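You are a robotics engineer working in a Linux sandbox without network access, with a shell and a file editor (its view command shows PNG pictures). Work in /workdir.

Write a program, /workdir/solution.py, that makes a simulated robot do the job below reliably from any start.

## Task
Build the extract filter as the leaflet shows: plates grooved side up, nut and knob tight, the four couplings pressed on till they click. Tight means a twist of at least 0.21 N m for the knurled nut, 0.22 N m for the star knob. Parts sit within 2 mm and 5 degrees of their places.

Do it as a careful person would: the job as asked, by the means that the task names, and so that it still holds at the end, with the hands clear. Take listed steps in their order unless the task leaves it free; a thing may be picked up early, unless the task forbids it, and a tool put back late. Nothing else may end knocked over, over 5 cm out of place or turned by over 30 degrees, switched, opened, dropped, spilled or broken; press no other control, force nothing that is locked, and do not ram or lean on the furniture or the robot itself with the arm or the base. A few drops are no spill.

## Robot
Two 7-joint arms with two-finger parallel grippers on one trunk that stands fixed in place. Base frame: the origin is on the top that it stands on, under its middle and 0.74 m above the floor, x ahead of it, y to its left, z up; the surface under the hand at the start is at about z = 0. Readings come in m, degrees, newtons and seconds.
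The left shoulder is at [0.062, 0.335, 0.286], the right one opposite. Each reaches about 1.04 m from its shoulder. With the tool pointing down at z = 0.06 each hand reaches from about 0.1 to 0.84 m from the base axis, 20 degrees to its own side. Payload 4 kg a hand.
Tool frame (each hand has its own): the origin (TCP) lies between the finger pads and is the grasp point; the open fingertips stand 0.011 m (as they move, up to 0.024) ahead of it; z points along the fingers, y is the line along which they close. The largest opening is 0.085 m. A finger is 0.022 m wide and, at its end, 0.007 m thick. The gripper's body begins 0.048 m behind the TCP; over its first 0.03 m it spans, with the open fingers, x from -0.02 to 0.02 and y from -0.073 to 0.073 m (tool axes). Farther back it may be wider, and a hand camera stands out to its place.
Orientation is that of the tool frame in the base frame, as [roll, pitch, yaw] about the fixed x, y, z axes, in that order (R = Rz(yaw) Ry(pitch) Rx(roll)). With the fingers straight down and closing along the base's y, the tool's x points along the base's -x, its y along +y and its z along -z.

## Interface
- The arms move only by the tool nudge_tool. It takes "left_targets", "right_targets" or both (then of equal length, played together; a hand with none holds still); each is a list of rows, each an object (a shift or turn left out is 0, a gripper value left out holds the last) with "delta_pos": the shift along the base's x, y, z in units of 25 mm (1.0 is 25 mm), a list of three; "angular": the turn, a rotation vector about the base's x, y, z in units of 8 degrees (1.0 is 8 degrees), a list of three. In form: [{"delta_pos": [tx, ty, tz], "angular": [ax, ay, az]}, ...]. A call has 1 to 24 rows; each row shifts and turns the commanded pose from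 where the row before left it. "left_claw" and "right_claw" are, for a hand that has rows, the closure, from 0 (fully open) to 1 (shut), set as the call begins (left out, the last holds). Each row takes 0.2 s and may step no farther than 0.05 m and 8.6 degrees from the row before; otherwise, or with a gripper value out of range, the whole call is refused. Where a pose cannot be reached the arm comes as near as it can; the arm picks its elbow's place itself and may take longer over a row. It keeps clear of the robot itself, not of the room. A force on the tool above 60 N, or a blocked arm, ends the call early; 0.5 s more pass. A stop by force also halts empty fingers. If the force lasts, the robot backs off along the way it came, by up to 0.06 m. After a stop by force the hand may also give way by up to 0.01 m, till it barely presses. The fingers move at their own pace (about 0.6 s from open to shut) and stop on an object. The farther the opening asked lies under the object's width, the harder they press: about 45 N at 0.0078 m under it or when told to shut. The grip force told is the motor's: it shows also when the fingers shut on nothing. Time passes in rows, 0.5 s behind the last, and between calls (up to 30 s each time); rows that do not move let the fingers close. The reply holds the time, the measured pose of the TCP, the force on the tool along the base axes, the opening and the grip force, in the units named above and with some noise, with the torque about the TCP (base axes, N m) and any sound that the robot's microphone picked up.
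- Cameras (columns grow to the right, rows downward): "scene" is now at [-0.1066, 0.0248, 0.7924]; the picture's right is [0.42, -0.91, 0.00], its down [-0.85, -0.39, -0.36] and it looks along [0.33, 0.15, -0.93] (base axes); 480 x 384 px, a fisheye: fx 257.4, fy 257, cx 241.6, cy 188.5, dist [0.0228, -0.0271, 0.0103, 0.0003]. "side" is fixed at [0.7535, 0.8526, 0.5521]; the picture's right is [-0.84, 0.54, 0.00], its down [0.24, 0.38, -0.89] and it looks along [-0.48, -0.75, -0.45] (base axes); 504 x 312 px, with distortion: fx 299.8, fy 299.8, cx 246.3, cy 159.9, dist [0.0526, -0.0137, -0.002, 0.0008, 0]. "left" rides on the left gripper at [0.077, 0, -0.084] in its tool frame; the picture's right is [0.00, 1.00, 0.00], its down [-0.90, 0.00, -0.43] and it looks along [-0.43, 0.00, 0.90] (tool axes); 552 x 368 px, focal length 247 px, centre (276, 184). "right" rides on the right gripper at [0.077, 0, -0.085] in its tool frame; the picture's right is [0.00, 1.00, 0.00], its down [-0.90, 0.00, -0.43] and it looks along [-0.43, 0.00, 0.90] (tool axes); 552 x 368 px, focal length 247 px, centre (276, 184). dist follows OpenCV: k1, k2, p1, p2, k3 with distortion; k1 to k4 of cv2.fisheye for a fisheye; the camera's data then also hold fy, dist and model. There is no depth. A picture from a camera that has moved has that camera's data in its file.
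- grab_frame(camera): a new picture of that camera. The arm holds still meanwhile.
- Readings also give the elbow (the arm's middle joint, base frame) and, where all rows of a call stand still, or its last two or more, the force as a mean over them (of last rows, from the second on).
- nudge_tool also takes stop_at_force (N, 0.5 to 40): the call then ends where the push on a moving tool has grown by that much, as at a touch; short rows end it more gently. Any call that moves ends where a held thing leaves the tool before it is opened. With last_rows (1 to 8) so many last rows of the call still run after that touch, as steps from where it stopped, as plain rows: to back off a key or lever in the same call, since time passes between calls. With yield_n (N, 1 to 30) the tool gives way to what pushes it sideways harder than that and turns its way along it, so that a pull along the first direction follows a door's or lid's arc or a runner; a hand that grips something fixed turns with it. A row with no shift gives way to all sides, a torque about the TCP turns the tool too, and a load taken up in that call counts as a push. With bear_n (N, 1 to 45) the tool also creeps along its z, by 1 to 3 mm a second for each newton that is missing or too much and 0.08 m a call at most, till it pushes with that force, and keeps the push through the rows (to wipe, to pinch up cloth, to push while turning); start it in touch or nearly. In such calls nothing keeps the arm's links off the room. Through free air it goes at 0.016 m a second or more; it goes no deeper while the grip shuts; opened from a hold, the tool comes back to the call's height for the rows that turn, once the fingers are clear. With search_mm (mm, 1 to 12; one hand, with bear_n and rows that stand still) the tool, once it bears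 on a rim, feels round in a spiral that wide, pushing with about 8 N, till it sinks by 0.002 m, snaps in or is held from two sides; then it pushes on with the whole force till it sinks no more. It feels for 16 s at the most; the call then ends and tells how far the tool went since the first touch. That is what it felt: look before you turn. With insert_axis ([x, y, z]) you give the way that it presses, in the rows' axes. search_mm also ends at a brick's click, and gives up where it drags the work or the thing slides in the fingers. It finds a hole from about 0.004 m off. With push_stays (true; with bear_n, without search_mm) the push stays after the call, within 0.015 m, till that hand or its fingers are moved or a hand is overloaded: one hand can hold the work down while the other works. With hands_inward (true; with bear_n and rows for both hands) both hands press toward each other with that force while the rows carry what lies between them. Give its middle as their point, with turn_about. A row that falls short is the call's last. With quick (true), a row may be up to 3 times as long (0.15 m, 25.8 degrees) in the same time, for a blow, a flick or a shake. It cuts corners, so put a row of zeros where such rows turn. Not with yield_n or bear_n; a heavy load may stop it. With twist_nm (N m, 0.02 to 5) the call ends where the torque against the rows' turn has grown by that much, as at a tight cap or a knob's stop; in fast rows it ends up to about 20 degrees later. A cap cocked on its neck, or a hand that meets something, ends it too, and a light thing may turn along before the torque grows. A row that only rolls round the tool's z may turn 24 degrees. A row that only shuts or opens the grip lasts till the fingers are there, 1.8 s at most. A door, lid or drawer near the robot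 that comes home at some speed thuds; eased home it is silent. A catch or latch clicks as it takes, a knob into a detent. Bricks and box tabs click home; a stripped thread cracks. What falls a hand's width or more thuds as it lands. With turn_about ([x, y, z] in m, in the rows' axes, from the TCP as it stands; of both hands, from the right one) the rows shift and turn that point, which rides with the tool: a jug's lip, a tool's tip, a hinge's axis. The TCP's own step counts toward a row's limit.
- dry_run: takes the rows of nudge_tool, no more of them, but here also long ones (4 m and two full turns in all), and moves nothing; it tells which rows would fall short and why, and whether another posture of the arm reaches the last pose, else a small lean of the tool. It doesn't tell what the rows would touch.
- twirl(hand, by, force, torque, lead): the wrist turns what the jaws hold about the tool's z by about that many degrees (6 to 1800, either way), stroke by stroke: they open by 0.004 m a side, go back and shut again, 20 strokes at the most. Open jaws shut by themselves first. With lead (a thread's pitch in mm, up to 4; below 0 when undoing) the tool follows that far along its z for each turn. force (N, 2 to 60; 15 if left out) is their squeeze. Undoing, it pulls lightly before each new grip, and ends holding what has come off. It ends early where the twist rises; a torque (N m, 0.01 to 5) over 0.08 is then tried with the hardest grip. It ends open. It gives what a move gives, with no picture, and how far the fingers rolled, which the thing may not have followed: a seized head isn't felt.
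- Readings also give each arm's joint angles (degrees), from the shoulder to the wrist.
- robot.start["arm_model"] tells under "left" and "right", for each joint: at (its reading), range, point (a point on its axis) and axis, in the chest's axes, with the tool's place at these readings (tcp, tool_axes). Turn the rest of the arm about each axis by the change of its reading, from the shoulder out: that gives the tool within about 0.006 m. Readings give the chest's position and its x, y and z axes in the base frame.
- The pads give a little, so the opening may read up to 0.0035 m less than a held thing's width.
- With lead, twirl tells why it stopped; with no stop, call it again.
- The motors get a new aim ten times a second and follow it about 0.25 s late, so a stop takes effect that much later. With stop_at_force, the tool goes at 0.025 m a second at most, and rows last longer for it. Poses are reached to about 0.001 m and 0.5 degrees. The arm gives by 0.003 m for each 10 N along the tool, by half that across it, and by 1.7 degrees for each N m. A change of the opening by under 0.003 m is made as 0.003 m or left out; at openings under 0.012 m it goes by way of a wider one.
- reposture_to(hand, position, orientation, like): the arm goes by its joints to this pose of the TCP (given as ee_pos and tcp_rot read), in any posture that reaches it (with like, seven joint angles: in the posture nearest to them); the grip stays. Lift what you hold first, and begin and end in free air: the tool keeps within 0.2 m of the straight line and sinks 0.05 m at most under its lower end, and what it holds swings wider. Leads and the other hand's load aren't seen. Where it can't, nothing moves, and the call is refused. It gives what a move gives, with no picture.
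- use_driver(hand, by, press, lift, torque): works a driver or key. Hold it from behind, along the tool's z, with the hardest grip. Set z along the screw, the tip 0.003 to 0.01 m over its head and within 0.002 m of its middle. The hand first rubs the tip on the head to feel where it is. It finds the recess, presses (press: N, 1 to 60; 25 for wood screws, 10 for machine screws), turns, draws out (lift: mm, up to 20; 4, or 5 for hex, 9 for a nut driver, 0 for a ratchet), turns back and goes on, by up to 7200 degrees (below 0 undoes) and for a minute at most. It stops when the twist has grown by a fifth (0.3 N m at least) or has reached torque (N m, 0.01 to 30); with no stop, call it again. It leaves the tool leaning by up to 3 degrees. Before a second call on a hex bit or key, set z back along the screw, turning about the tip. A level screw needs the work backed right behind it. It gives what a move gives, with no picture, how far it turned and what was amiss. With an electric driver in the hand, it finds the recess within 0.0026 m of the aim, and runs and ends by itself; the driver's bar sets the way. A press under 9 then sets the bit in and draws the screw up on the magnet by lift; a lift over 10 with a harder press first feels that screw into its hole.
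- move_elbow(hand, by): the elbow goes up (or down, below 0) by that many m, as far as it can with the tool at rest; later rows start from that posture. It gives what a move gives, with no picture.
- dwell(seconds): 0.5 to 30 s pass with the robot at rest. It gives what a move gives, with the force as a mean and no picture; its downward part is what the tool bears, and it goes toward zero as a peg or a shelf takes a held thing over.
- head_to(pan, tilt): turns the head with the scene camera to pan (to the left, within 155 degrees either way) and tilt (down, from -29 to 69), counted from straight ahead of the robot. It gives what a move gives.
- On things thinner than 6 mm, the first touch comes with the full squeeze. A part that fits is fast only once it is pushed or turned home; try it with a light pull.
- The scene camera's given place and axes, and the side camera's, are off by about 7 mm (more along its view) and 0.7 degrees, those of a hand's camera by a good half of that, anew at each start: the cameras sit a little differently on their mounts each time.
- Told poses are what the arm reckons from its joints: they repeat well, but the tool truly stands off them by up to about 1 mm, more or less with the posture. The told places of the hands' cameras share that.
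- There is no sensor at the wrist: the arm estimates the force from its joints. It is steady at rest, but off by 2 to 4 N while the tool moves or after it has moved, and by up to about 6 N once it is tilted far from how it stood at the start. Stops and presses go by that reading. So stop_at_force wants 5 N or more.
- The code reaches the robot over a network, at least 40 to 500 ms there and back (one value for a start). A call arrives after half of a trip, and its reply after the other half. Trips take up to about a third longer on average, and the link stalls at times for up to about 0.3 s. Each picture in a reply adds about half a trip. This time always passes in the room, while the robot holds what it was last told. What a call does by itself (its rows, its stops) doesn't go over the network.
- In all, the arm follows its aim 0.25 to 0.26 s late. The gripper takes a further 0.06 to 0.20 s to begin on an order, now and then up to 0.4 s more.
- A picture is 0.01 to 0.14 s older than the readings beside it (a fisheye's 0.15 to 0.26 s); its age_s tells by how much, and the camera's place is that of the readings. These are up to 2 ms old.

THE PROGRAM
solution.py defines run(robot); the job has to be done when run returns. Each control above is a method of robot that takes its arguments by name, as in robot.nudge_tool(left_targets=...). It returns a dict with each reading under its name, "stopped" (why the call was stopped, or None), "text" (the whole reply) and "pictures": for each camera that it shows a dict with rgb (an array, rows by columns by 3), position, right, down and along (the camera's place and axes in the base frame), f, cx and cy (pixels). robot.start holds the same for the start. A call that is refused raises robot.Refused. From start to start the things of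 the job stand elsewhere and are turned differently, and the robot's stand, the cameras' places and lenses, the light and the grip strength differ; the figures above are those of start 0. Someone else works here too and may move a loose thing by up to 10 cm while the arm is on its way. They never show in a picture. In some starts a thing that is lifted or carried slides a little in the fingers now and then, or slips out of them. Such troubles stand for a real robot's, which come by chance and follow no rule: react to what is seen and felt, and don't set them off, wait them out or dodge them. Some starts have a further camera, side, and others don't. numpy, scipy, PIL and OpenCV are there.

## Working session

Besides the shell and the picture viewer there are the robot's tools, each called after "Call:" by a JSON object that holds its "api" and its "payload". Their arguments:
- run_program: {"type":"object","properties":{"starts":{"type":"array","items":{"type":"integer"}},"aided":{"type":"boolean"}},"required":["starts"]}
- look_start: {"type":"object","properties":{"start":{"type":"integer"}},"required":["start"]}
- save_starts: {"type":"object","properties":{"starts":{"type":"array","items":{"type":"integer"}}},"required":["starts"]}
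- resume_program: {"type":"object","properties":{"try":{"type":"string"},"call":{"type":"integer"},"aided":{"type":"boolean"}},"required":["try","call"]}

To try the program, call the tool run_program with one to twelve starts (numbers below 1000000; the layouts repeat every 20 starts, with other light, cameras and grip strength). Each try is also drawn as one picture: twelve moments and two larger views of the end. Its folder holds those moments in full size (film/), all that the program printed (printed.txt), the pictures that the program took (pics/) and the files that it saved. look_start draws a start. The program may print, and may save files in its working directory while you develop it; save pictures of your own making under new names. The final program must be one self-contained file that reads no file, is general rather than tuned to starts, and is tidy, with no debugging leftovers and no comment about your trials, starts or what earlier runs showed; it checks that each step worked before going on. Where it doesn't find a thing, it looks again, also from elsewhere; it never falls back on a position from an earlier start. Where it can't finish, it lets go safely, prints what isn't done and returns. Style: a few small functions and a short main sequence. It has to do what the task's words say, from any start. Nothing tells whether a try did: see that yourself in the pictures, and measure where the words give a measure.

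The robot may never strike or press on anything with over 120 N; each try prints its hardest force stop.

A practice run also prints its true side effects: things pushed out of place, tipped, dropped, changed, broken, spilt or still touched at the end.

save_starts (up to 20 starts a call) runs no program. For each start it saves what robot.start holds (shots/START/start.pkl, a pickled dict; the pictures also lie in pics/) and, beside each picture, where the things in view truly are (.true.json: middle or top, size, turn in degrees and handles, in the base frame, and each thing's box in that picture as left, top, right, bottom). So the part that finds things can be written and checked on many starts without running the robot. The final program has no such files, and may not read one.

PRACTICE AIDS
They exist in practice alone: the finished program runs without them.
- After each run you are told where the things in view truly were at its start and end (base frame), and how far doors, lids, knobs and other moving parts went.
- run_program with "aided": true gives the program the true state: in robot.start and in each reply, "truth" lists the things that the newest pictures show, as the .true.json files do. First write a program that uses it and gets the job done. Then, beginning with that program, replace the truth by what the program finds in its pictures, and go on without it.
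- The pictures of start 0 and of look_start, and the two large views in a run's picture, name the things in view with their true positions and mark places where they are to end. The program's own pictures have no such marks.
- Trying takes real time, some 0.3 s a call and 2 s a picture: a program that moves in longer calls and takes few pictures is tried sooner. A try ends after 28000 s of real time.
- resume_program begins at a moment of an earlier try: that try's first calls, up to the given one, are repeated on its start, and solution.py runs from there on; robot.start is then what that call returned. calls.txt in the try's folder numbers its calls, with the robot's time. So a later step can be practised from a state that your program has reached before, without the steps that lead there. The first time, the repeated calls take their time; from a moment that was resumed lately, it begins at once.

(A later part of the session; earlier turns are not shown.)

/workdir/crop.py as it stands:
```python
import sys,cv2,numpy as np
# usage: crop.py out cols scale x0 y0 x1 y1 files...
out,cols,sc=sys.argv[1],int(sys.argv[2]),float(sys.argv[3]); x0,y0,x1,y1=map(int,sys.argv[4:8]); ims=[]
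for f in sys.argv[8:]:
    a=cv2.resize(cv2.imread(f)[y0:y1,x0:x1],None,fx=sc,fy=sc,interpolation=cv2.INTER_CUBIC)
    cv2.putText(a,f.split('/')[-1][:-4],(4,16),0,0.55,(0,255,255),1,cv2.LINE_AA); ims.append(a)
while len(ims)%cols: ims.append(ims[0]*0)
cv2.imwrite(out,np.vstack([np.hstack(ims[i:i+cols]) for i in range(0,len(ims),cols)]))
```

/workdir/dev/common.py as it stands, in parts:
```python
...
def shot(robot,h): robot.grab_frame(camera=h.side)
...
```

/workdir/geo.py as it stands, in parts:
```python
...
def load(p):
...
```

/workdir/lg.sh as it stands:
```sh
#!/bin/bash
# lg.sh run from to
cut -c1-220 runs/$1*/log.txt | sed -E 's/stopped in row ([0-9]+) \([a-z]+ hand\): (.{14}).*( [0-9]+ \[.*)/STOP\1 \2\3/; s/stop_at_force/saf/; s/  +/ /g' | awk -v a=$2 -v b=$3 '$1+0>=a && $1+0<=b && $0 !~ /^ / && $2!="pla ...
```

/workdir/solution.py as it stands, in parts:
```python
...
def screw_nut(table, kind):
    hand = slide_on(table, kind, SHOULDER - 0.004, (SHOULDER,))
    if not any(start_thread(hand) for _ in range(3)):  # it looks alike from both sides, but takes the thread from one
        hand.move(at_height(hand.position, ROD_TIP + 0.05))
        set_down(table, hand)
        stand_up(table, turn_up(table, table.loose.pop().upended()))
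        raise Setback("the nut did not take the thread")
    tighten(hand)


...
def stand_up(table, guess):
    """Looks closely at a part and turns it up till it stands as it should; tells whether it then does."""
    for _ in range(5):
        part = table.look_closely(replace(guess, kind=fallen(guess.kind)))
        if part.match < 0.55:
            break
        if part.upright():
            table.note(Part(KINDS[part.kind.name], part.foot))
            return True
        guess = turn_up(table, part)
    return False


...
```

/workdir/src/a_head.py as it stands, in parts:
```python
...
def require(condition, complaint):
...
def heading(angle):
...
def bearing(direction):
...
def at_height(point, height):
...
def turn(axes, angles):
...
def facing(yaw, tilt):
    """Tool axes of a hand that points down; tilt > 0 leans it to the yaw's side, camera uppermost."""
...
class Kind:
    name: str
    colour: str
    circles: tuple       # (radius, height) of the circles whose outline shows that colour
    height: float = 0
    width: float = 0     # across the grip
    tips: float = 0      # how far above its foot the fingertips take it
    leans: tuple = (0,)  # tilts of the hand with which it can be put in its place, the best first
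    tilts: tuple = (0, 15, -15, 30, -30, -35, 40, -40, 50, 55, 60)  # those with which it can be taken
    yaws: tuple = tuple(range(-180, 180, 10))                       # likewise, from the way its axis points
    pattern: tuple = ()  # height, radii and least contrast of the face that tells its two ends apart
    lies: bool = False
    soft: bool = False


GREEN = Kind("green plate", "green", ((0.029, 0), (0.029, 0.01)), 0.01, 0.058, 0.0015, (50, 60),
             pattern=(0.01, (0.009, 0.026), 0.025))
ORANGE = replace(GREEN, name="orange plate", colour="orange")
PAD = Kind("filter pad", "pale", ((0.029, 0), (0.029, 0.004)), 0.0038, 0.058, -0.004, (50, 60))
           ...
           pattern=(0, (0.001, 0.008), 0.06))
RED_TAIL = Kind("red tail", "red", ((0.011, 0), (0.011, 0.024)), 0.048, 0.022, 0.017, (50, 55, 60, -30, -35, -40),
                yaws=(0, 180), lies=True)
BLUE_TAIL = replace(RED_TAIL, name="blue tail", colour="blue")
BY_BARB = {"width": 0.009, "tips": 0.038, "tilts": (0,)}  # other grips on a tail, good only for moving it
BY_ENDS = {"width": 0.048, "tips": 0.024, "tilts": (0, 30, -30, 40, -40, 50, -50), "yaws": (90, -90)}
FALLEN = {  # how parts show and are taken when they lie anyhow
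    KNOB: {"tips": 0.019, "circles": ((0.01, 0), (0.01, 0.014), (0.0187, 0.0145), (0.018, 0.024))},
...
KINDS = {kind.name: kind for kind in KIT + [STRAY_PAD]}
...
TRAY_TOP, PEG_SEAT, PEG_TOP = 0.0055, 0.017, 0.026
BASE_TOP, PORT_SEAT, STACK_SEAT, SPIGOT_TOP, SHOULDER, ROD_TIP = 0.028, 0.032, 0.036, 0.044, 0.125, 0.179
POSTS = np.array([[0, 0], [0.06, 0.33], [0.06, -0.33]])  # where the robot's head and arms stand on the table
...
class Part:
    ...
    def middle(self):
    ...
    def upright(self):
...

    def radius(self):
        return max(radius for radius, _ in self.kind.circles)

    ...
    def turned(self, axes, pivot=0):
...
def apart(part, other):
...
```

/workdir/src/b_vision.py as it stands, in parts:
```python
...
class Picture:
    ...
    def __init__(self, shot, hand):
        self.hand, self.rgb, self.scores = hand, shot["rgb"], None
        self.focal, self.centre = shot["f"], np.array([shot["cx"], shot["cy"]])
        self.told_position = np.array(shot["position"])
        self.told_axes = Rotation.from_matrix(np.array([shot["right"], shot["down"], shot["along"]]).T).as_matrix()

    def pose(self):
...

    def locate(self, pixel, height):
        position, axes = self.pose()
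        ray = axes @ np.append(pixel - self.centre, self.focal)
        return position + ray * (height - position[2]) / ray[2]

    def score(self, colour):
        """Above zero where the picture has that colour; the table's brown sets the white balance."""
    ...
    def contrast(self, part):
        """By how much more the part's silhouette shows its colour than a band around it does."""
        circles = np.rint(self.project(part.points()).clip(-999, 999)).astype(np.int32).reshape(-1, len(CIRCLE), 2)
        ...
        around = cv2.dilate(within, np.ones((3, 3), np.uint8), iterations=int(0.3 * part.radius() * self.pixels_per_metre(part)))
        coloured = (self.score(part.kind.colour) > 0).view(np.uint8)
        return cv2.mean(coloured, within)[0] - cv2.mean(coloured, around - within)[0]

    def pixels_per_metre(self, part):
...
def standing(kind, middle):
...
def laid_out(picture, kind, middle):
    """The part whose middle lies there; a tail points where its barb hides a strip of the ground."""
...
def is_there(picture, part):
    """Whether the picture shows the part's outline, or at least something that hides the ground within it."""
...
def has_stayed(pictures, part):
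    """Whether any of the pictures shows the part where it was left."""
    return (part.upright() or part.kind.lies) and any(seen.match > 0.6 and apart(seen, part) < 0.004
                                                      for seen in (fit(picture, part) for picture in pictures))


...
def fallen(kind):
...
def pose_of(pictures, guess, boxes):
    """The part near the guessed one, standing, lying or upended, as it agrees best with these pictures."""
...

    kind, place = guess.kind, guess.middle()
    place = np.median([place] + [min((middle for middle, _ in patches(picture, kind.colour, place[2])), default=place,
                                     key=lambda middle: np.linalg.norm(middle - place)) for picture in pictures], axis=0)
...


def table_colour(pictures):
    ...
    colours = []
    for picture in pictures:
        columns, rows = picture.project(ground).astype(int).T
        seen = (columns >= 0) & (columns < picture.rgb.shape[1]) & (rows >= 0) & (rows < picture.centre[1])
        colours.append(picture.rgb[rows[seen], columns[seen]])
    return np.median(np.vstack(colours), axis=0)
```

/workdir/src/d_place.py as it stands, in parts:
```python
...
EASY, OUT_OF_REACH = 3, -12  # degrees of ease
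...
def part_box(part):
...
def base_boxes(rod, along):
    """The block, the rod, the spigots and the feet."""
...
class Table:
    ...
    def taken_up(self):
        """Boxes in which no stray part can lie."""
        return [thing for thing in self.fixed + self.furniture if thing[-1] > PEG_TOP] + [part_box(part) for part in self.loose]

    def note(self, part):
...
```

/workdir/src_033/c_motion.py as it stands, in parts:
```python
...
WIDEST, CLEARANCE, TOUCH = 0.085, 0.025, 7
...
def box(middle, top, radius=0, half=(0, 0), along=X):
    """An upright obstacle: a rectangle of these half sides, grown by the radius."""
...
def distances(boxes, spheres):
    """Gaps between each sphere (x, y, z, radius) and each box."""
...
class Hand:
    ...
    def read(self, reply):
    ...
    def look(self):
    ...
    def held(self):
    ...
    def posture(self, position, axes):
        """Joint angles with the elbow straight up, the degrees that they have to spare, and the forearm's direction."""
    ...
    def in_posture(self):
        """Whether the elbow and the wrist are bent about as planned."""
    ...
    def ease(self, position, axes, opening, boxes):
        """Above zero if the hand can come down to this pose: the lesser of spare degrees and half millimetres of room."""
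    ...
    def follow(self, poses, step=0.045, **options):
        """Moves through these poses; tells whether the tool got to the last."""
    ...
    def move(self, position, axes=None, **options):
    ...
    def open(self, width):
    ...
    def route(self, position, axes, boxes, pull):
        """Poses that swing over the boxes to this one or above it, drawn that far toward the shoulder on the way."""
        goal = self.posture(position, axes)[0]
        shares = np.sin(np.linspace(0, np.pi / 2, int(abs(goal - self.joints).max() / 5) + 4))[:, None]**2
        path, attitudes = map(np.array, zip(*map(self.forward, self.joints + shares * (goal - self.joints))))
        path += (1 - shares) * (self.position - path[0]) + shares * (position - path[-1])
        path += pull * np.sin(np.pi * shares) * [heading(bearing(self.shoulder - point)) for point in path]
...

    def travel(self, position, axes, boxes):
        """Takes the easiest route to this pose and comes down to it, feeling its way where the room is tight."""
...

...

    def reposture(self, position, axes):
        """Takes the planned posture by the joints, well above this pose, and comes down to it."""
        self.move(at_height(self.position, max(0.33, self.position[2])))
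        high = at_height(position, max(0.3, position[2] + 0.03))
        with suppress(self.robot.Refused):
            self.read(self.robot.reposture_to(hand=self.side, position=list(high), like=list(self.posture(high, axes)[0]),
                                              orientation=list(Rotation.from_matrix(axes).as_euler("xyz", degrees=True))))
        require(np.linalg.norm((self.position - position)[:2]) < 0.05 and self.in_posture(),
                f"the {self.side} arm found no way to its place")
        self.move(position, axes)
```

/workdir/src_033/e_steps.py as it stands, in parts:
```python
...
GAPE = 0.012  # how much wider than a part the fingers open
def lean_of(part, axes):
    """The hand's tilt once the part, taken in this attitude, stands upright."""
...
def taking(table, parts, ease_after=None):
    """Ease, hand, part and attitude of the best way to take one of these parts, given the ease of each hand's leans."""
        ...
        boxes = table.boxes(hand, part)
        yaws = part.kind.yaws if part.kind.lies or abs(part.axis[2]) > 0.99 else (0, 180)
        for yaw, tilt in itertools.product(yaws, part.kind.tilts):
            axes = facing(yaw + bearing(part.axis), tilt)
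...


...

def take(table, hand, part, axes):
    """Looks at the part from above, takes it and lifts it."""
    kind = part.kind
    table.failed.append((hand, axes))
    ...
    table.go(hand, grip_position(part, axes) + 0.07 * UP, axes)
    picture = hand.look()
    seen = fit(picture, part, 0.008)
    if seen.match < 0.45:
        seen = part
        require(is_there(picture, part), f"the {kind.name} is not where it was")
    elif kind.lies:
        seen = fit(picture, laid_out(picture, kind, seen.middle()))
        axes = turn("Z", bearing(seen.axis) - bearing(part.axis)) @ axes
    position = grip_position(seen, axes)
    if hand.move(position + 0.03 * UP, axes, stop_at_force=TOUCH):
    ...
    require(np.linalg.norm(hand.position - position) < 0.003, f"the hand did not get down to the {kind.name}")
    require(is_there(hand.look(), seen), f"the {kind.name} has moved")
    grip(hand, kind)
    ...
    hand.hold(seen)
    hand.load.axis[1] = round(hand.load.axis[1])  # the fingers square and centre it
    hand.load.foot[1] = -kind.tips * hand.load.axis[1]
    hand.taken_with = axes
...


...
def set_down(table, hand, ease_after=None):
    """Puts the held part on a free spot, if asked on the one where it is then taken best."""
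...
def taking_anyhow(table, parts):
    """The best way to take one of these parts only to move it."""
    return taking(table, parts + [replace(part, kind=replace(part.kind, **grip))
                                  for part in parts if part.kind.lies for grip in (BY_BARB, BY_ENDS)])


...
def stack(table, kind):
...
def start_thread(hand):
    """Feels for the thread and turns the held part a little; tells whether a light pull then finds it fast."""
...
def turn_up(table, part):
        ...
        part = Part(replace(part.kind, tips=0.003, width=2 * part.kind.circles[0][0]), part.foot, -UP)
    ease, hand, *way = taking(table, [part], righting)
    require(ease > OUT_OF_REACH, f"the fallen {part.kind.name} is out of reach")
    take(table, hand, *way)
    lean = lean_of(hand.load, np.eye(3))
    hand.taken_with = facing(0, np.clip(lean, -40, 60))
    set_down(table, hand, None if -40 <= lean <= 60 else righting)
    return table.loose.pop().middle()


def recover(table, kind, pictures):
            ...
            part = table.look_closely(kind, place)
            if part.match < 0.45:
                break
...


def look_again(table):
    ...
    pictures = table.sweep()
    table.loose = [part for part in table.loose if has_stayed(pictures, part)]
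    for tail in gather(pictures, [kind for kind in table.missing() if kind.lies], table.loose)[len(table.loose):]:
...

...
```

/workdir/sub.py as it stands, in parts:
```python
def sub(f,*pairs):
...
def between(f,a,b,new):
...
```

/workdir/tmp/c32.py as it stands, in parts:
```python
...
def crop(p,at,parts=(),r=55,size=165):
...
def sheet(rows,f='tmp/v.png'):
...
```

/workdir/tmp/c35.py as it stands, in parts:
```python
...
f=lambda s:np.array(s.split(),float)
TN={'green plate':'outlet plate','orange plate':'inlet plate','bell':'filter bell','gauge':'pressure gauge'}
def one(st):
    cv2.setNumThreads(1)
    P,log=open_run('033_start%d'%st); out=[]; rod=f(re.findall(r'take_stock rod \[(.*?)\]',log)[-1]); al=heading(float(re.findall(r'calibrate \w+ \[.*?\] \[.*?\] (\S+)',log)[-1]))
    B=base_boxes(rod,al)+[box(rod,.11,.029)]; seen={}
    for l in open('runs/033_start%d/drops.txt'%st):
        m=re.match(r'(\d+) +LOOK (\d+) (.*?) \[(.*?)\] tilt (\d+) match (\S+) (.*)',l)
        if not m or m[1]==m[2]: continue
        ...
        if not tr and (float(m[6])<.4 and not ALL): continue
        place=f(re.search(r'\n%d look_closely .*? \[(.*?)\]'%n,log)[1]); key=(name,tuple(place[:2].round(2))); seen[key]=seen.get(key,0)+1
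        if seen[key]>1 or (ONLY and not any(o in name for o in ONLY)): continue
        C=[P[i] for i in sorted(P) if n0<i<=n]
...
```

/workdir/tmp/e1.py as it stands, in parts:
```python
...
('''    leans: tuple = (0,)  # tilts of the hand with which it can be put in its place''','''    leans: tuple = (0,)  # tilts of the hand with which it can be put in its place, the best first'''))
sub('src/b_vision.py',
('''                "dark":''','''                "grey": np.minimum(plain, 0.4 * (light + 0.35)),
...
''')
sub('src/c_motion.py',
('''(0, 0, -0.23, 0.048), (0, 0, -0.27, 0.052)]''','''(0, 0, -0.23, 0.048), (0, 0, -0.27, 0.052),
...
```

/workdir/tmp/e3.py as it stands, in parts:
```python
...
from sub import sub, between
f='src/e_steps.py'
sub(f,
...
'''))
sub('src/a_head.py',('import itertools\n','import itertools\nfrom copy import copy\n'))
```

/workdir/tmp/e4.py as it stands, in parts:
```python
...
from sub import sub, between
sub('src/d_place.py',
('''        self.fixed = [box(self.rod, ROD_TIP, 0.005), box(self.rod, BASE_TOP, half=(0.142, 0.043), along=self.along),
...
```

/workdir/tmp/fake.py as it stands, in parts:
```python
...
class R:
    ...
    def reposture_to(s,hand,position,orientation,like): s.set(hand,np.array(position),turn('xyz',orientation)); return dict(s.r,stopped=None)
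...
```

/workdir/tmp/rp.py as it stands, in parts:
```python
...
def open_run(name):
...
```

View /workdir/tmp/v.png

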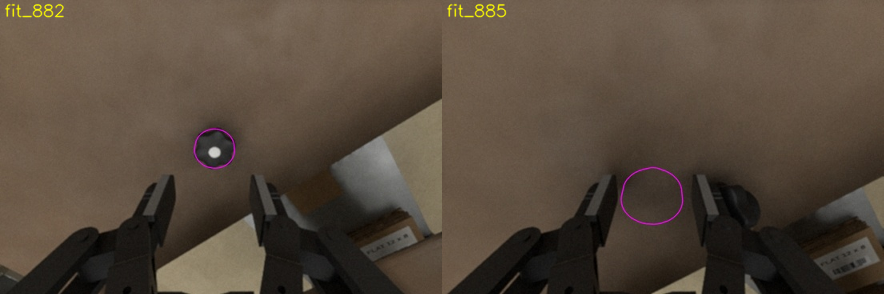

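```bash
cd /workdir; for d in runs/02[2678]_start* runs/03[0134]_start*; do grep -H -E "(gauge|knob|cap|bell|tail|nut|washer|disc|plate) has moved" $d/log.txt | head -1; done | sed -E 's/runs\///; s/\/log.txt//; s/ !!! Setback: the//; s/ has moved//' | xargs -d'\n' printf '%s; '; echo; ./lg.sh 031_start107 468 476 | cut -c1-150 | sed -E 's/ play / /'; ./lg.sh 034_start38 560 612 | grep -E "has_stayed|look_closely"; ./lg.sh 034_start38 564 587 | grep play | awk '{print $5,$6,$7,$8}' | tr -d '[]' | awk '{printf "(%.2f %.2f %.2f) ",$1,$2,$3}'
```

```text
022_start24:352 knurled nut; 028_start28:1411 star knob; 028_start34:1573 star knob; 028_start36:1668 gauge; 028_start39:1818 star knob; 031_start103:360 knurled nut; 031_start104:399 knurled nut; 031_start105:333 knurled nut; 031_start106:352 knurled nut; 031_start107:476 gauge; 033_start39:1560 bell; 034_start22:871 bell; 034_start32:1024 bell; 034_start35:885 star knob; 034_start37:1830 star knob; 034_start38:1259 bell; 034_start39:1398 gauge; 
468 r 1269.9 [ 0.3403 -0.5594 0.4002] yaw -90 tilt 11 F [1.4, 0.0, 1.4] op 0.0567 0.0 1 []
468 travel [ 86.5 -46.5 70.8 77.8 35. 111.6 84.4] [-46. 13. -0. 76. -8. 100. 136.]
469 l 1273.4 [0.301 0.5042 0.3594] yaw -240 tilt 4 F [-0.5, 2.9, 1.5] op 0.0559 0.1 14 []
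470 l 1276.8 [0.2773 0.4283 0.2521] yaw -169 tilt -6 F [-0.3, 1.1, 0.5] op 0.0559 0.1 14 []
471 l 1280.3 [0.4611 0.4023 0.152 ] yaw -106 tilt 12 F [-1.1, 1.4, -0.3] op 0.0559 0.0 14 []
472 l 1283.1 [0.5374 0.372 0.1218] yaw -90 tilt 14 F [-1.9, 1.9, 1.3] op 0.0559 0.1 11 []
472 travel [ 10.6 35.3 9.8 96.5 11.8 49.9 -100.1] [ 4. 35. 0. 96. 19. 51. -107.]
473 fit take gauge [ 0.5382 0.3681 -0. ] shift mm [ 0.7 -0.1 0. ] match 1.00
474 l 1285.5 [0.5383 0.3739 0.0828] yaw -89 tilt 15 F [-1.7, 0.5, 2.0] op 0.0559 0.1 1 ['saf']
475 l 1287.3 [0.5387 0.3726 0.0522] yaw -90 tilt 15 F [-2.5, 1.5, 0.6] op 0.0559 0.0 1 ['saf']
476 fit is_there gauge [ 0.5382 0.3681 -0. ] shift mm [0. 0. 0.] match 0.00
476 !!! Setback: the gauge has moved
587 look_closely knurled nut [0.4915 0.437 0.007 ] => [0.3977 0.351 0.0071] [-0.0054 -0.0042 1. ] 0.1
587 look_closely knurled nut [ 0.0873 -0.437 0.016 ] => [ 0.0898 -0.4355 0.016 ] [0.065 0.9979 0.0005] 0.71
611 has_stayed gauge [ 0.4876 0.4154 -0. ] GONE
(0.28 -0.40 0.40) (0.34 -0.56 0.40) (0.32 0.53 0.37) (0.27 0.46 0.28) (0.34 0.44 0.17) (0.49 0.44 0.09) (0.53 0.44 0.07) (0.51 0.40 0.12) (0.51 0.40 0.07) (0.47 0.40 0.07) (0.47 0.40 0.07) (0.49 0.43 0.09) (0.49 0.44 0.09) (0.47 0.45 0.08) (0.47 0.47 0.07) (0.49 0.48 0.07) (0.51 0.47 0.07) 
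```

```bash
cd /workdir; for x in 22:871 32:1024 37:1830 38:1259 39:1398; do s=${x%:*}; n=${x#*:}; echo "== $x"; awk -v n=$n '$1<n && $1>n-14' runs/034_start$s/log.txt | grep -E "look_closely|fit take|taking" | tail -3 | sed -E 's/ +/ /g' | cut -c1-120; awk -v n=$n '$1>n' runs/034_start$s/drops.txt | head -1 | cut -c1-130; done; python3 crop.py tmp/v.png 3 0.55 0 0 552 368 runs/034_start22/fit_871.jpg runs/034_start37/fit_1830.jpg runs/034_start39/fit_1398.jpg runs/034_start34/fit_958.jpg runs/034_start34/fit_1008.jpg runs/034_start32/fit_1024.jpg
```

```text
== 22:871
863 look_closely bell [0.4128 0.2177 0.03 ] => [0.4439 0.225 0.0365] [0.9367 0.35 0.0043] 0.78
863 taking 13.2 left bell [0.3579 0.1929 0.0361] yaw -159 tilt -30
868 fit take bell [0.3642 0.1944 0.0361] shift mm [6.3 1.5 0. ] match 0.42
914   LOOK 893 bell [0.39  0.206 0.036] tilt 89 match 0.77 [('filter bell', (0.414, 0.213, 0.037), 90)]
== 32:1024
1016 look_closely bell [ 0.2611 -0.3398 0.03 ] => [ 0.2359 -0.3374 0.0364] [-0.9994 0.0349 0.0044] 0.9
1016 taking 4.8 right bell [ 0.3276 -0.3407 0.036 ] yaw -182 tilt -34
1021 fit take bell [ 0.3133 -0.3414 0.036 ] shift mm [-14.3 -0.7 0. ] match 0.00
1068   LOOK 1054 bell [ 0.235 -0.338  0.036] tilt 89 match 0.83 []
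== 37:1830
1823 taking 3.0 right star knob [ 0.3042 -0.4853 -0. ] yaw -160 tilt 0
1823 taking 18.3 right star knob [ 0.3042 -0.4853 -0. ] yaw -210 tilt -15
1827 fit take star knob [ 0.304 -0.4859 -0. ] shift mm [-0.2 -0.6 0. ] match 0.90
1887   LOOK 1865 star knob [ 0.294 -0.539  0.013] tilt 1 match 0.83 [('star knob', (0.293, -0.539, 0.013), 0)]
== 38:1259
1250 look_closely bell [ 0.2926 -0.0278 0.014 ] => [ 0.258 -0.0289 0.1099] [0.4706 0.2066 0.8578] 0.57
1250 taking 13.8 left bell [ 0.2148 -0.0479 0.0312] yaw 23 tilt 40
1256 fit take bell [ 0.2167 -0.0491 0.0312] shift mm [ 1.8 -1.3 0. ] match 0.27
1306   LOOK 1284 bell [0.398 0.169 0.036] tilt 89 match 0.62 [('filter bell', (0.388, 0.145, 0.036), 90)]
== 39:1398
1388 taking 9.3 left gauge [ 0.4118 0.2628 -0. ] yaw 70 tilt 14
1395 fit take gauge [ 0.4116 0.2624 -0. ] shift mm [-0.1 -0.5 0. ] match 1.00
1463   LOOK 1433 gauge [0.421 0.168 0.02 ] tilt 73 match 0.81 []
```

View /workdir/tmp/v.png

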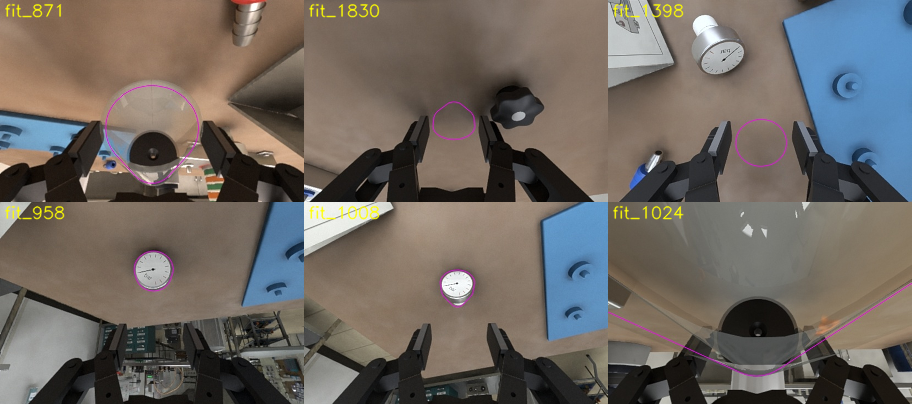

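```bash
cd /workdir; export OMP_NUM_THREADS=1
python3 - <<'E'
exec(open('tmp/c32.py').read().split("def cases")[0]); exec('def crop'+open('tmp/c32.py').read().split("def crop")[1].split("if __name__")[0])
rows=[]
for run,st,n0,n,at in (('034',22,1249,1270,(.451,-.015,.018)),('033',28,1803,1828,(.507,.248,.019)),('034',34,931,958,(.414,.21,.018))):
    P,log=open_run('%s_start%d'%(run,st)); C=[P[i] for i in sorted(P) if n0<i<=n][-6:]
    rows.append([crop(p,at,r=70,size=150) for p in C]); r=[]
    for p in C:
        im=np.zeros_like(p.rgb); im[p.score('neutral')>0]=(255,255,255); im[p.score('ground')>-.02,0]=160; p.rgb=im; r.append(crop(p,at,r=70,size=150))
    rows.append(r); print(C[0].hand.table_colour)
sheet(rows)
E
```

```text
[165. 138. 112.]
[155. 136. 122.]
[145. 135. 124.]
```

View /workdir/tmp/v.png

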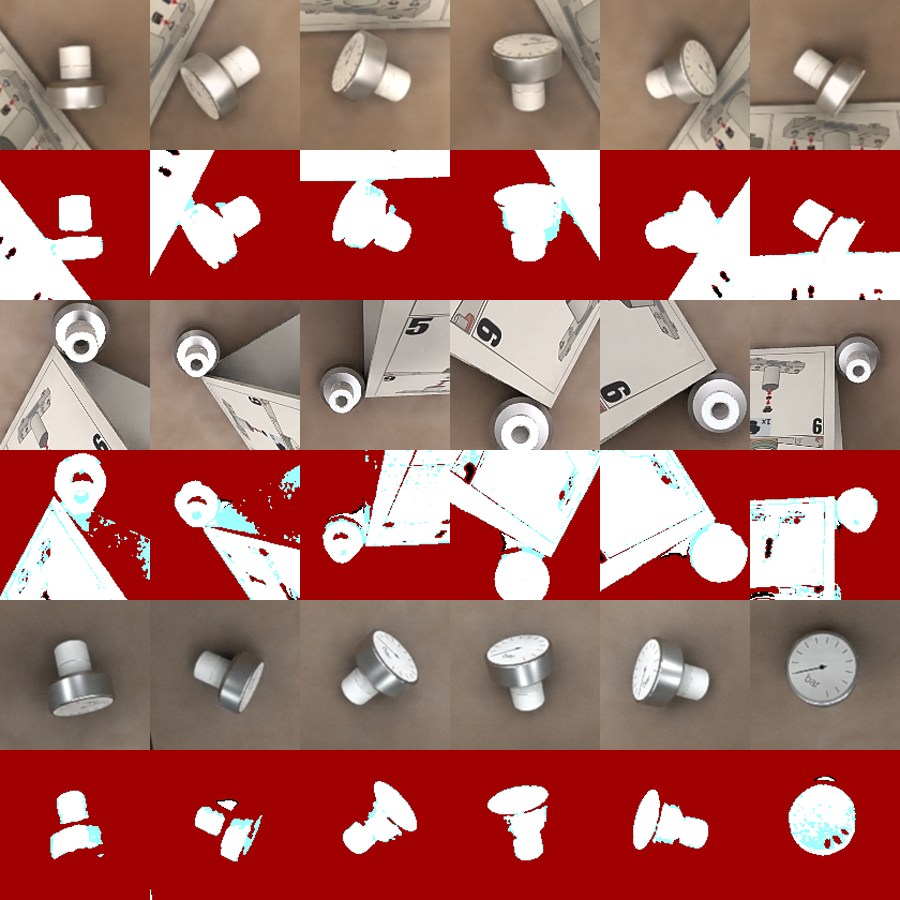

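```bash
cd /workdir; grep -B1 "did not get down" runs/034_start39/log.txt | grep play | sed -E 's/ +/ /g' | cut -c1-110; cp -r src src_034; python3 - <<'E'
from sub import *
sub('src/a_head.py',
("    yaws: tuple = tuple(range(-180, 180, 10))                       # likewise, from the way its axis points\n",
 "    yaws: tuple = (0, 180)  # likewise where it lies, from the way its axis points\n"),
("""(50, 55, 60, -30, -35, -40),
                yaws=(0, 180), lies=True)""","""(50, 55, 60, -30, -35, -40),
                lies=True)"""),
("""BY_BARB = {"width": 0.009, "tips": 0.038, "tilts": (0,)}  # other grips on a tail, good only for moving it
BY_ENDS = {"width": 0.048, "tips": 0.024, "tilts": (0, 30, -30, 40, -40, 50, -50), "yaws": (90, -90)}
""",""),
("""    def radius(self):""","""    def tumbled(self):
        return not self.upright() and not self.kind.lies

    def radius(self):"""))
sub('src/b_vision.py',
("""        self.hand, self.rgb, self.scores = hand, shot["rgb"], None
""","""        self.hand, self.rgb, self.scores, self.veiled = hand, shot["rgb"], None, False
"""),
("""    def locate(self, pixel, height):
        position, axes = self.pose()
        ray = axes @ np.append(pixel - self.centre, self.focal)
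        return position + ray * (height - position[2]) / ray[2]
""","""    def locate(self, pixels, height):
        position, axes = self.pose()
        rays = (pixels - self.centre) @ axes.T[:2] + self.focal * axes.T[2]
        return position + rays * (height - position[2]) / rays[..., 2:]

    def veil(self, boxes):
        \"\"\"Marks the pixels that show these boxes, so that they count neither for nor against a part.\"\"\"
        rows, columns = self.rgb.shape[:2]
        pixels = np.stack(np.meshgrid(np.arange(2, columns, 4), np.arange(2, rows, 4)), axis=-1)
        points = np.array([self.locate(pixels, height) for height in (0, PEG_TOP)])
        within = distances(boxes, np.pad(points.reshape(-1, 3), ((0, 0), (0, 1)))).min(axis=1) < 0
        self.veiled = cv2.resize(within.reshape(points.shape[:3]).any(axis=0).view(np.uint8), (columns, rows)) > 0
"""),
("""        coloured = (self.score(part.kind.colour) > 0).view(np.uint8)
        return cv2.mean(coloured, within)[0] - cv2.mean(coloured, around - within)[0]
""","""        coloured = (self.score(part.kind.colour) > 0).view(np.uint8) * np.uint8(2 - self.veiled)
        return (cv2.mean(coloured, within)[0] - cv2.mean(coloured, around - within)[0]) / 2
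"""),
("""    return (part.upright() or part.kind.lies) and any(seen.match > 0.6 and apart(seen, part) < 0.004
                                                      for seen in (fit(picture, part) for picture in pictures))
""","""    return any(seen.match > 0.6 and apart(seen, part) < 0.004 for seen in (fit(picture, part) for picture in pictures))
"""),
("""    kind, place = guess.kind, guess.middle()
""","""    for picture in pictures:
        picture.veil(boxes)
    kind, place = guess.kind, guess.middle()
"""))
sub('src/d_place.py',("""        return [thing for thing in self.fixed + self.furniture if thing[-1] > PEG_TOP] + [part_box(part) for part in self.loose]
""","""        return ([thing for thing in self.fixed + self.furniture if thing[-1] > PEG_TOP]
                + [part_box(part) for part in self.loose] + [box(post, 1, 0.05) for post in POSTS])
"""))
between('src/c_motion.py','    def travel','    def reposture','''    def swing(self, position, axes, boxes):
        """Takes the easiest route toward this pose; tells whether the tool is then at it or straight above it."""
        def merit(route):
            eases = np.minimum(8, [self.ease(*pose, self.opening, boxes) for pose in route])
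            return eases.min() + eases.mean() - 5 * max(point[2] for point, _ in route)

        route = max((self.route(position, axes, boxes, pull) for pull in (0, 0.06, 0.12, 0.2, -0.08, -0.16)), key=merit)
        above = route[-1][0]
        if not self.follow(route) and np.linalg.norm(self.position - above) < 0.05:
            self.move(above, axes)
        return np.linalg.norm(self.position - above) < 0.02

''')
between('src/c_motion.py','    def reposture',None,'''    def reposture(self, position, axes):
        """Takes the planned posture by the joints, well above this pose, if the arm allows it."""
        self.move(at_height(self.position, max(0.33, self.position[2])))
        high = at_height(position, max(0.3, position[2] + 0.03))
        with suppress(self.robot.Refused):
            self.read(self.robot.reposture_to(hand=self.side, position=list(high), like=list(self.posture(high, axes)[0]),
                                              orientation=list(Rotation.from_matrix(axes).as_euler("xyz", degrees=True))))

    def travel(self, position, axes, boxes):
        """Goes to this pose, and feels its way down to it where the room is tight."""
        if not (self.in_posture() and self.swing(position, axes, boxes) and self.in_posture()):
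            self.reposture(position, axes)
            require(self.swing(position, axes, boxes), f"the {self.side} arm found no way to its place")
        if np.linalg.norm(self.position - position) > 0.003:
            require(self.move(position, axes, stop_at_force=2 * TOUCH), f"the {self.side} hand did not reach its place")


''')
sub('src/c_motion.py',("""        goal = self.posture(position, axes)[0]
        shares = np.sin(np.linspace(0, np.pi / 2, int(abs(goal - self.joints).max() / 5) + 4))[:, None]**2
        path, attitudes = map(np.array, zip(*map(self.forward, self.joints + shares * (goal - self.joints))))
""","""        start = self.joints if self.in_posture() else self.posture(self.position, self.axes)[0]
        change = self.posture(position, axes)[0] - start
        shares = np.sin(np.linspace(0, np.pi / 2, int(abs(change).max() / 5) + 4))[:, None]**2
        path, attitudes = map(np.array, zip(*map(self.forward, start + shares * change)))
"""))
sub('src/e_steps.py',("""        yaws = part.kind.yaws if part.kind.lies or abs(part.axis[2]) > 0.99 else (0, 180)
""","""        yaws = range(-180, 180, 10) if abs(part.axis[2]) > 0.99 else part.kind.yaws
"""),
("""def take(table, hand, part, axes):
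    \"\"\"Looks at the part from above, takes it and lifts it.\"\"\"
""","""def sight(picture, part):
    \"\"\"The part as this picture from above shows it.\"\"\"
    seen = fit(picture, part, 0.008)
    if seen.match < 0.45:
        require(is_there(picture, part), f"the {part.kind.name} is not where it was")
        return part
    return fit(picture, laid_out(picture, part.kind, seen.middle())) if part.kind.lies else seen


def take(table, hand, part, axes):
    \"\"\"Looks at the part from above, takes it and lifts it. A tumbled part has just been seen from all sides.\"\"\"
"""),
("""    picture = hand.look()
    seen = fit(picture, part, 0.008)
    if seen.match < 0.45:
        seen = part
        require(is_there(picture, part), f"the {kind.name} is not where it was")
    elif kind.lies:
        seen = fit(picture, laid_out(picture, kind, seen.middle()))
        axes = turn("Z", bearing(seen.axis) - bearing(part.axis)) @ axes
""","""    seen = part if part.tumbled() else sight(hand.look(), part)
    axes = turn("Z", bearing(seen.axis) - bearing(part.axis)) @ axes
"""),
("    require(is_there(hand.look(), seen), f","    require(part.tumbled() or is_there(hand.look(), seen), f"),
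("""    hand.load.axis[1] = round(hand.load.axis[1])  # the fingers square and centre it
""","""    square = hand.load.axis * (Y if abs(hand.load.axis[1]) > 0.5 else 1 - Y)  # the fingers square and centre it
    hand.load.axis = square / np.linalg.norm(square)
"""),
("""    \"\"\"The best way to take one of these parts only to move it.\"\"\"
    return taking(table, parts + [replace(part, kind=replace(part.kind, **grip))
                                  for part in parts if part.kind.lies for grip in (BY_BARB, BY_ENDS)])
""","""    \"\"\"The best way to take one of these parts only to move it: lying ones also by their ends, tails by their barbs.\"\"\"
    kind = parts[0].kind
    by_ends = replace(kind, width=kind.height, tips=kind.height / 2, yaws=(90, -90), tilts=(0, 30, -30, 40, -40, 50, -50))
    by_barb = replace(kind, width=0.009, tips=0.038, tilts=(0,))
    grips = [by_ends] * (kind.height + GAPE < WIDEST) + [by_barb] * kind.lies
    return taking(table, parts + [replace(part, kind=grip) for part in parts if abs(part.axis[2]) < 0.5 for grip in grips])
"""),
("""    ease, hand, *way = taking(table, [part], righting)
    require(ease > OUT_OF_REACH, f"the fallen {part.kind.name} is out of reach")
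    take(table, hand, *way)
    lean = lean_of(hand.load, np.eye(3))
    hand.taken_with = facing(0, np.clip(lean, -40, 60))
    set_down(table, hand, None if -40 <= lean <= 60 else righting)
""","""    direct = taking(table, [part], righting)
    ease, hand, *way = direct if direct[0] > 0 else taking_anyhow(table, [part])
    require(ease > OUT_OF_REACH, f"the fallen {part.kind.name} is out of reach")
    take(table, hand, *way)
    if not hand.load.axis[1]:
        hand.taken_with = facing(0, np.clip(lean_of(hand.load, np.eye(3)), -40, 60))
    set_down(table, hand, None if hand.load.turned(hand.taken_with).upright() else righting)
"""),
("        if part.match < 0.55:","        if part.match < 0.45:"),
("[part for part in table.loose if has_stayed(pictures, part)]","[part for part in table.loose if not part.tumbled() and has_stayed(pictures, part)]"),
("""    if not any(start_thread(hand) for _ in range(3)):  # it looks alike from both sides, but takes the thread from one
""","""    if not any(start_thread(hand) for _ in range(3)) or hand.held().foot[2] < SHOULDER - 0.008:
        # It looks alike from both sides, but takes the thread only from one.
"""))
E
cat > tmp/c37.py <<'E'
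# all LOOK cases of runs 033/034 for some kinds, with veil
exec(open('tmp/c32.py').read().split("def cases")[0]); exec('def crop'+open('tmp/c32.py').read().split("def crop")[1].split("if __name__")[0])
from multiprocessing import Pool
import time,collections
f=lambda s:np.array(s.split(),float)
TN={'green plate':'outlet plate','orange plate':'inlet plate','bell':'filter bell','gauge':'pressure gauge'}
def one(d):
    cv2.setNumThreads(1); d=d[5:]
    P,log=open_run(d); out=[]; m=re.findall(r'take_stock rod \[(.*?)\] edge (\S+) leaflet \[(.*?)\]',log)[-1]; rod=f(m[0]); al=heading(float(re.findall(r'calibrate \w+ \[.*?\] \[.*?\] (\S+)',log)[-1]))
    L=f(m[2]); back=np.r_[L[2:],0]; foot=np.r_[L[:2],0]-back*.08
    B=base_boxes(rod,al)[:6]+[box(rod,.11,.029)]+[box(p,1,.05) for p in POSTS]+[box(foot+back*(e+.16)/2,1.75*e+.025,half=((.16-e)/2+.003,.216),along=back) for e in np.linspace(0,.14,11)][1:]; seen={}
    for l in open('runs/%s/drops.txt'%d):
        m=re.match(r'(\d+) +LOOK (\d+) (.*?) \[(.*?)\] tilt (\d+) match (\S+) (.*)',l)
        if not m or m[1]==m[2]: continue
        n,n0=int(m[1]),int(m[2]); name=m[3]; k=fallen(KINDS[name.replace('stray ','')]); tr=[t for t in eval(m[7]) if t[0]==TN.get(name,name.replace('stray ',''))]
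        if not tr and float(m[6])<.29 or not any(o in name for o in ONLY): continue
        place=f(re.search(r'\n%d look_closely .*? \[(.*?)\]'%n,log)[1]); key=(name,tuple((f(m[4])[:2]/2).round(2))); seen[key]=seen.get(key,0)+1
        C=[P[i] for i in sorted(P) if n0<i<=n]
        if seen[key]>1 or len(C)<2 or float(m[6])>.85: continue
        q=pose_of(C,standing(k,place),B); c=q.foot+q.axis*k.height/2
        out.append((d[2:3]+':'+d[-2:],n,name[-5:],int(m[5]),float(m[6]),int(np.degrees(np.arccos(np.clip(q.axis[2],-1,1)))),round(float(q.match),2),tr and (tr[0][2],int(1000*np.linalg.norm(c-tr[0][1]))),int(1000*np.linalg.norm(q.middle()-f(m[4]))),0,crop(C[0],q.middle(),[q],r=170 if 'bell' in name else 60,size=120)))
    return out
ONLY=sys.argv[1:]
with Pool(2) as p: R=sum(p.map(one,sorted(glob.glob('runs/03[34]_start*')),1),[])
odd=[r for r in R if r[6]<.62 or (r[7] and (abs(r[7][0]-r[5])>14 or r[7][1]>6))]
print(len(R),'cases')
for r in odd: print(*r[:9])
sheet([[r[10] for r in odd[i:i+8]] for i in range(0,len(odd),8)])
E
export OMP_NUM_THREADS=1 OPENBLAS_NUM_THREADS=1; time timeout 560 python3 tmp/c37.py gauge bell
```

```text
470 play l 950.3 [0.2077 0.1598 0.026 ] yaw -259 tilt -15 F [-2.0, 2.0, -0.3] op 0.0703 0.1 stopped in row 1 (
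506 play l 1027.5 [0.208 0.1556 0.0408] yaw -79 tilt 15 F [-2.2, 2.8, 2.6] op 0.0703 1.0 stopped in row 1 (lef
555 play l 1132.0 [0.2021 0.1432 0.026 ] yaw -139 tilt -14 F [-0.8, 0.4, 0.8] op 0.0703 0.4 stopped in row 1 (
59 cases
3:28 1762 gauge 76 0.29 121 0.09 [] 28
3:28 1828 gauge 67 0.3 178 0.12 [] 111
3:34 1729 bell 29 0.56 43 0.22 [] 5
3:35 1015 bell 0 0.3 0 0.3 [] 0
3:35 1140 bell 174 0.6 38 0.24 [] 57
3:39 1284 bell 150 0.56 89 0.7 (90, 13) 10
3:39 1550 bell 32 0.58 89 0.69 (90, 7) 72
4:22 844 bell 55 0.29 53 0.15 [] 1
4:22 863 bell 89 0.78 89 0.78 (90, 8) 0
4:22 1270 gauge 158 0.48 167 0.5 (68, 8) 4
4:37 1085 bell 11 0.67 178 0.15 [] 71
4:37 1173 bell 39 0.49 88 0.55 [] 55
4:37 1364 bell 91 0.51 86 0.6 (90, 12) 5
4:37 1497 bell 24 0.5 24 0.27 [] 4
4:37 1518 bell 178 0.07 96 0.17 (90, 188) 152
4:38 978 bell 39 0.42 177 0.23 [] 62
4:38 1003 bell 28 0.56 3 0.28 [] 11
4:38 1101 bell 36 0.33 179 0.2 [] 56
4:38 1147 bell 28 0.57 30 0.29 [] 4
real	2m50.145s
user	5m17.835s
sys	0m2.743s
```

```bash
cd /workdir; wc -l src/*.py; cat build.sh; export OMP_NUM_THREADS=1; ./build.sh dev/log.py; timeout 250 python3 tmp/fake.py 30 2>&1 | tail -15; timeout 250 python3 tmp/fake2.py 30 2>&1 | tail -15
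```

```text
  153 src/a_head.py
  283 src/b_vision.py
  220 src/c_motion.py
  215 src/d_place.py
  425 src/e_steps.py
 1296 total
#!/bin/bash
# build.sh [dev tails...]
cat src/*.py "$@" > solution.py && python3 -c "import ast;ast.parse(open('solution.py').read())" && python3 -m pyflakes solution.py 2>/dev/null; wc -l solution.py
1361 solution.py
30 ok 408 calls 0 log errors
star knob 66: the star knob is not in the fingers
star knob 180: the star knob is not in the fingers
gauge 68: the gauge is not in the fingers
gauge 180: the gauge is not in the fingers
drain cap 90: the drain cap is not in the fingers
drain cap 180: the drain cap is not in the fingers
bell 90: the bell is not in the fingers
green plate 180: the green plate is not in the fingers
green plate 90: the green plate is not in the fingers
filter pad 20: the stray filter pad is not in the fingers
filter pad 90: the stray filter pad is not in the fingers
knurled nut 90: the knurled nut is not in the fingers
sealing washer 90: lean 60 -> tilt 0 z 0.000
the knurled nut is not in the fingers [] [Kind(name='knurled nut', colour='brass', circles=((0.016, 0), (0.016, 0.014)), height=0.014, width=0.032, tips=0.002, leans=(0,), tilts=(0, 15, -15, 30, -30, -35, 40, -40, 50, 55, 60), yaws=(0, 180), pattern=(), lies=False, soft=False)]
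```

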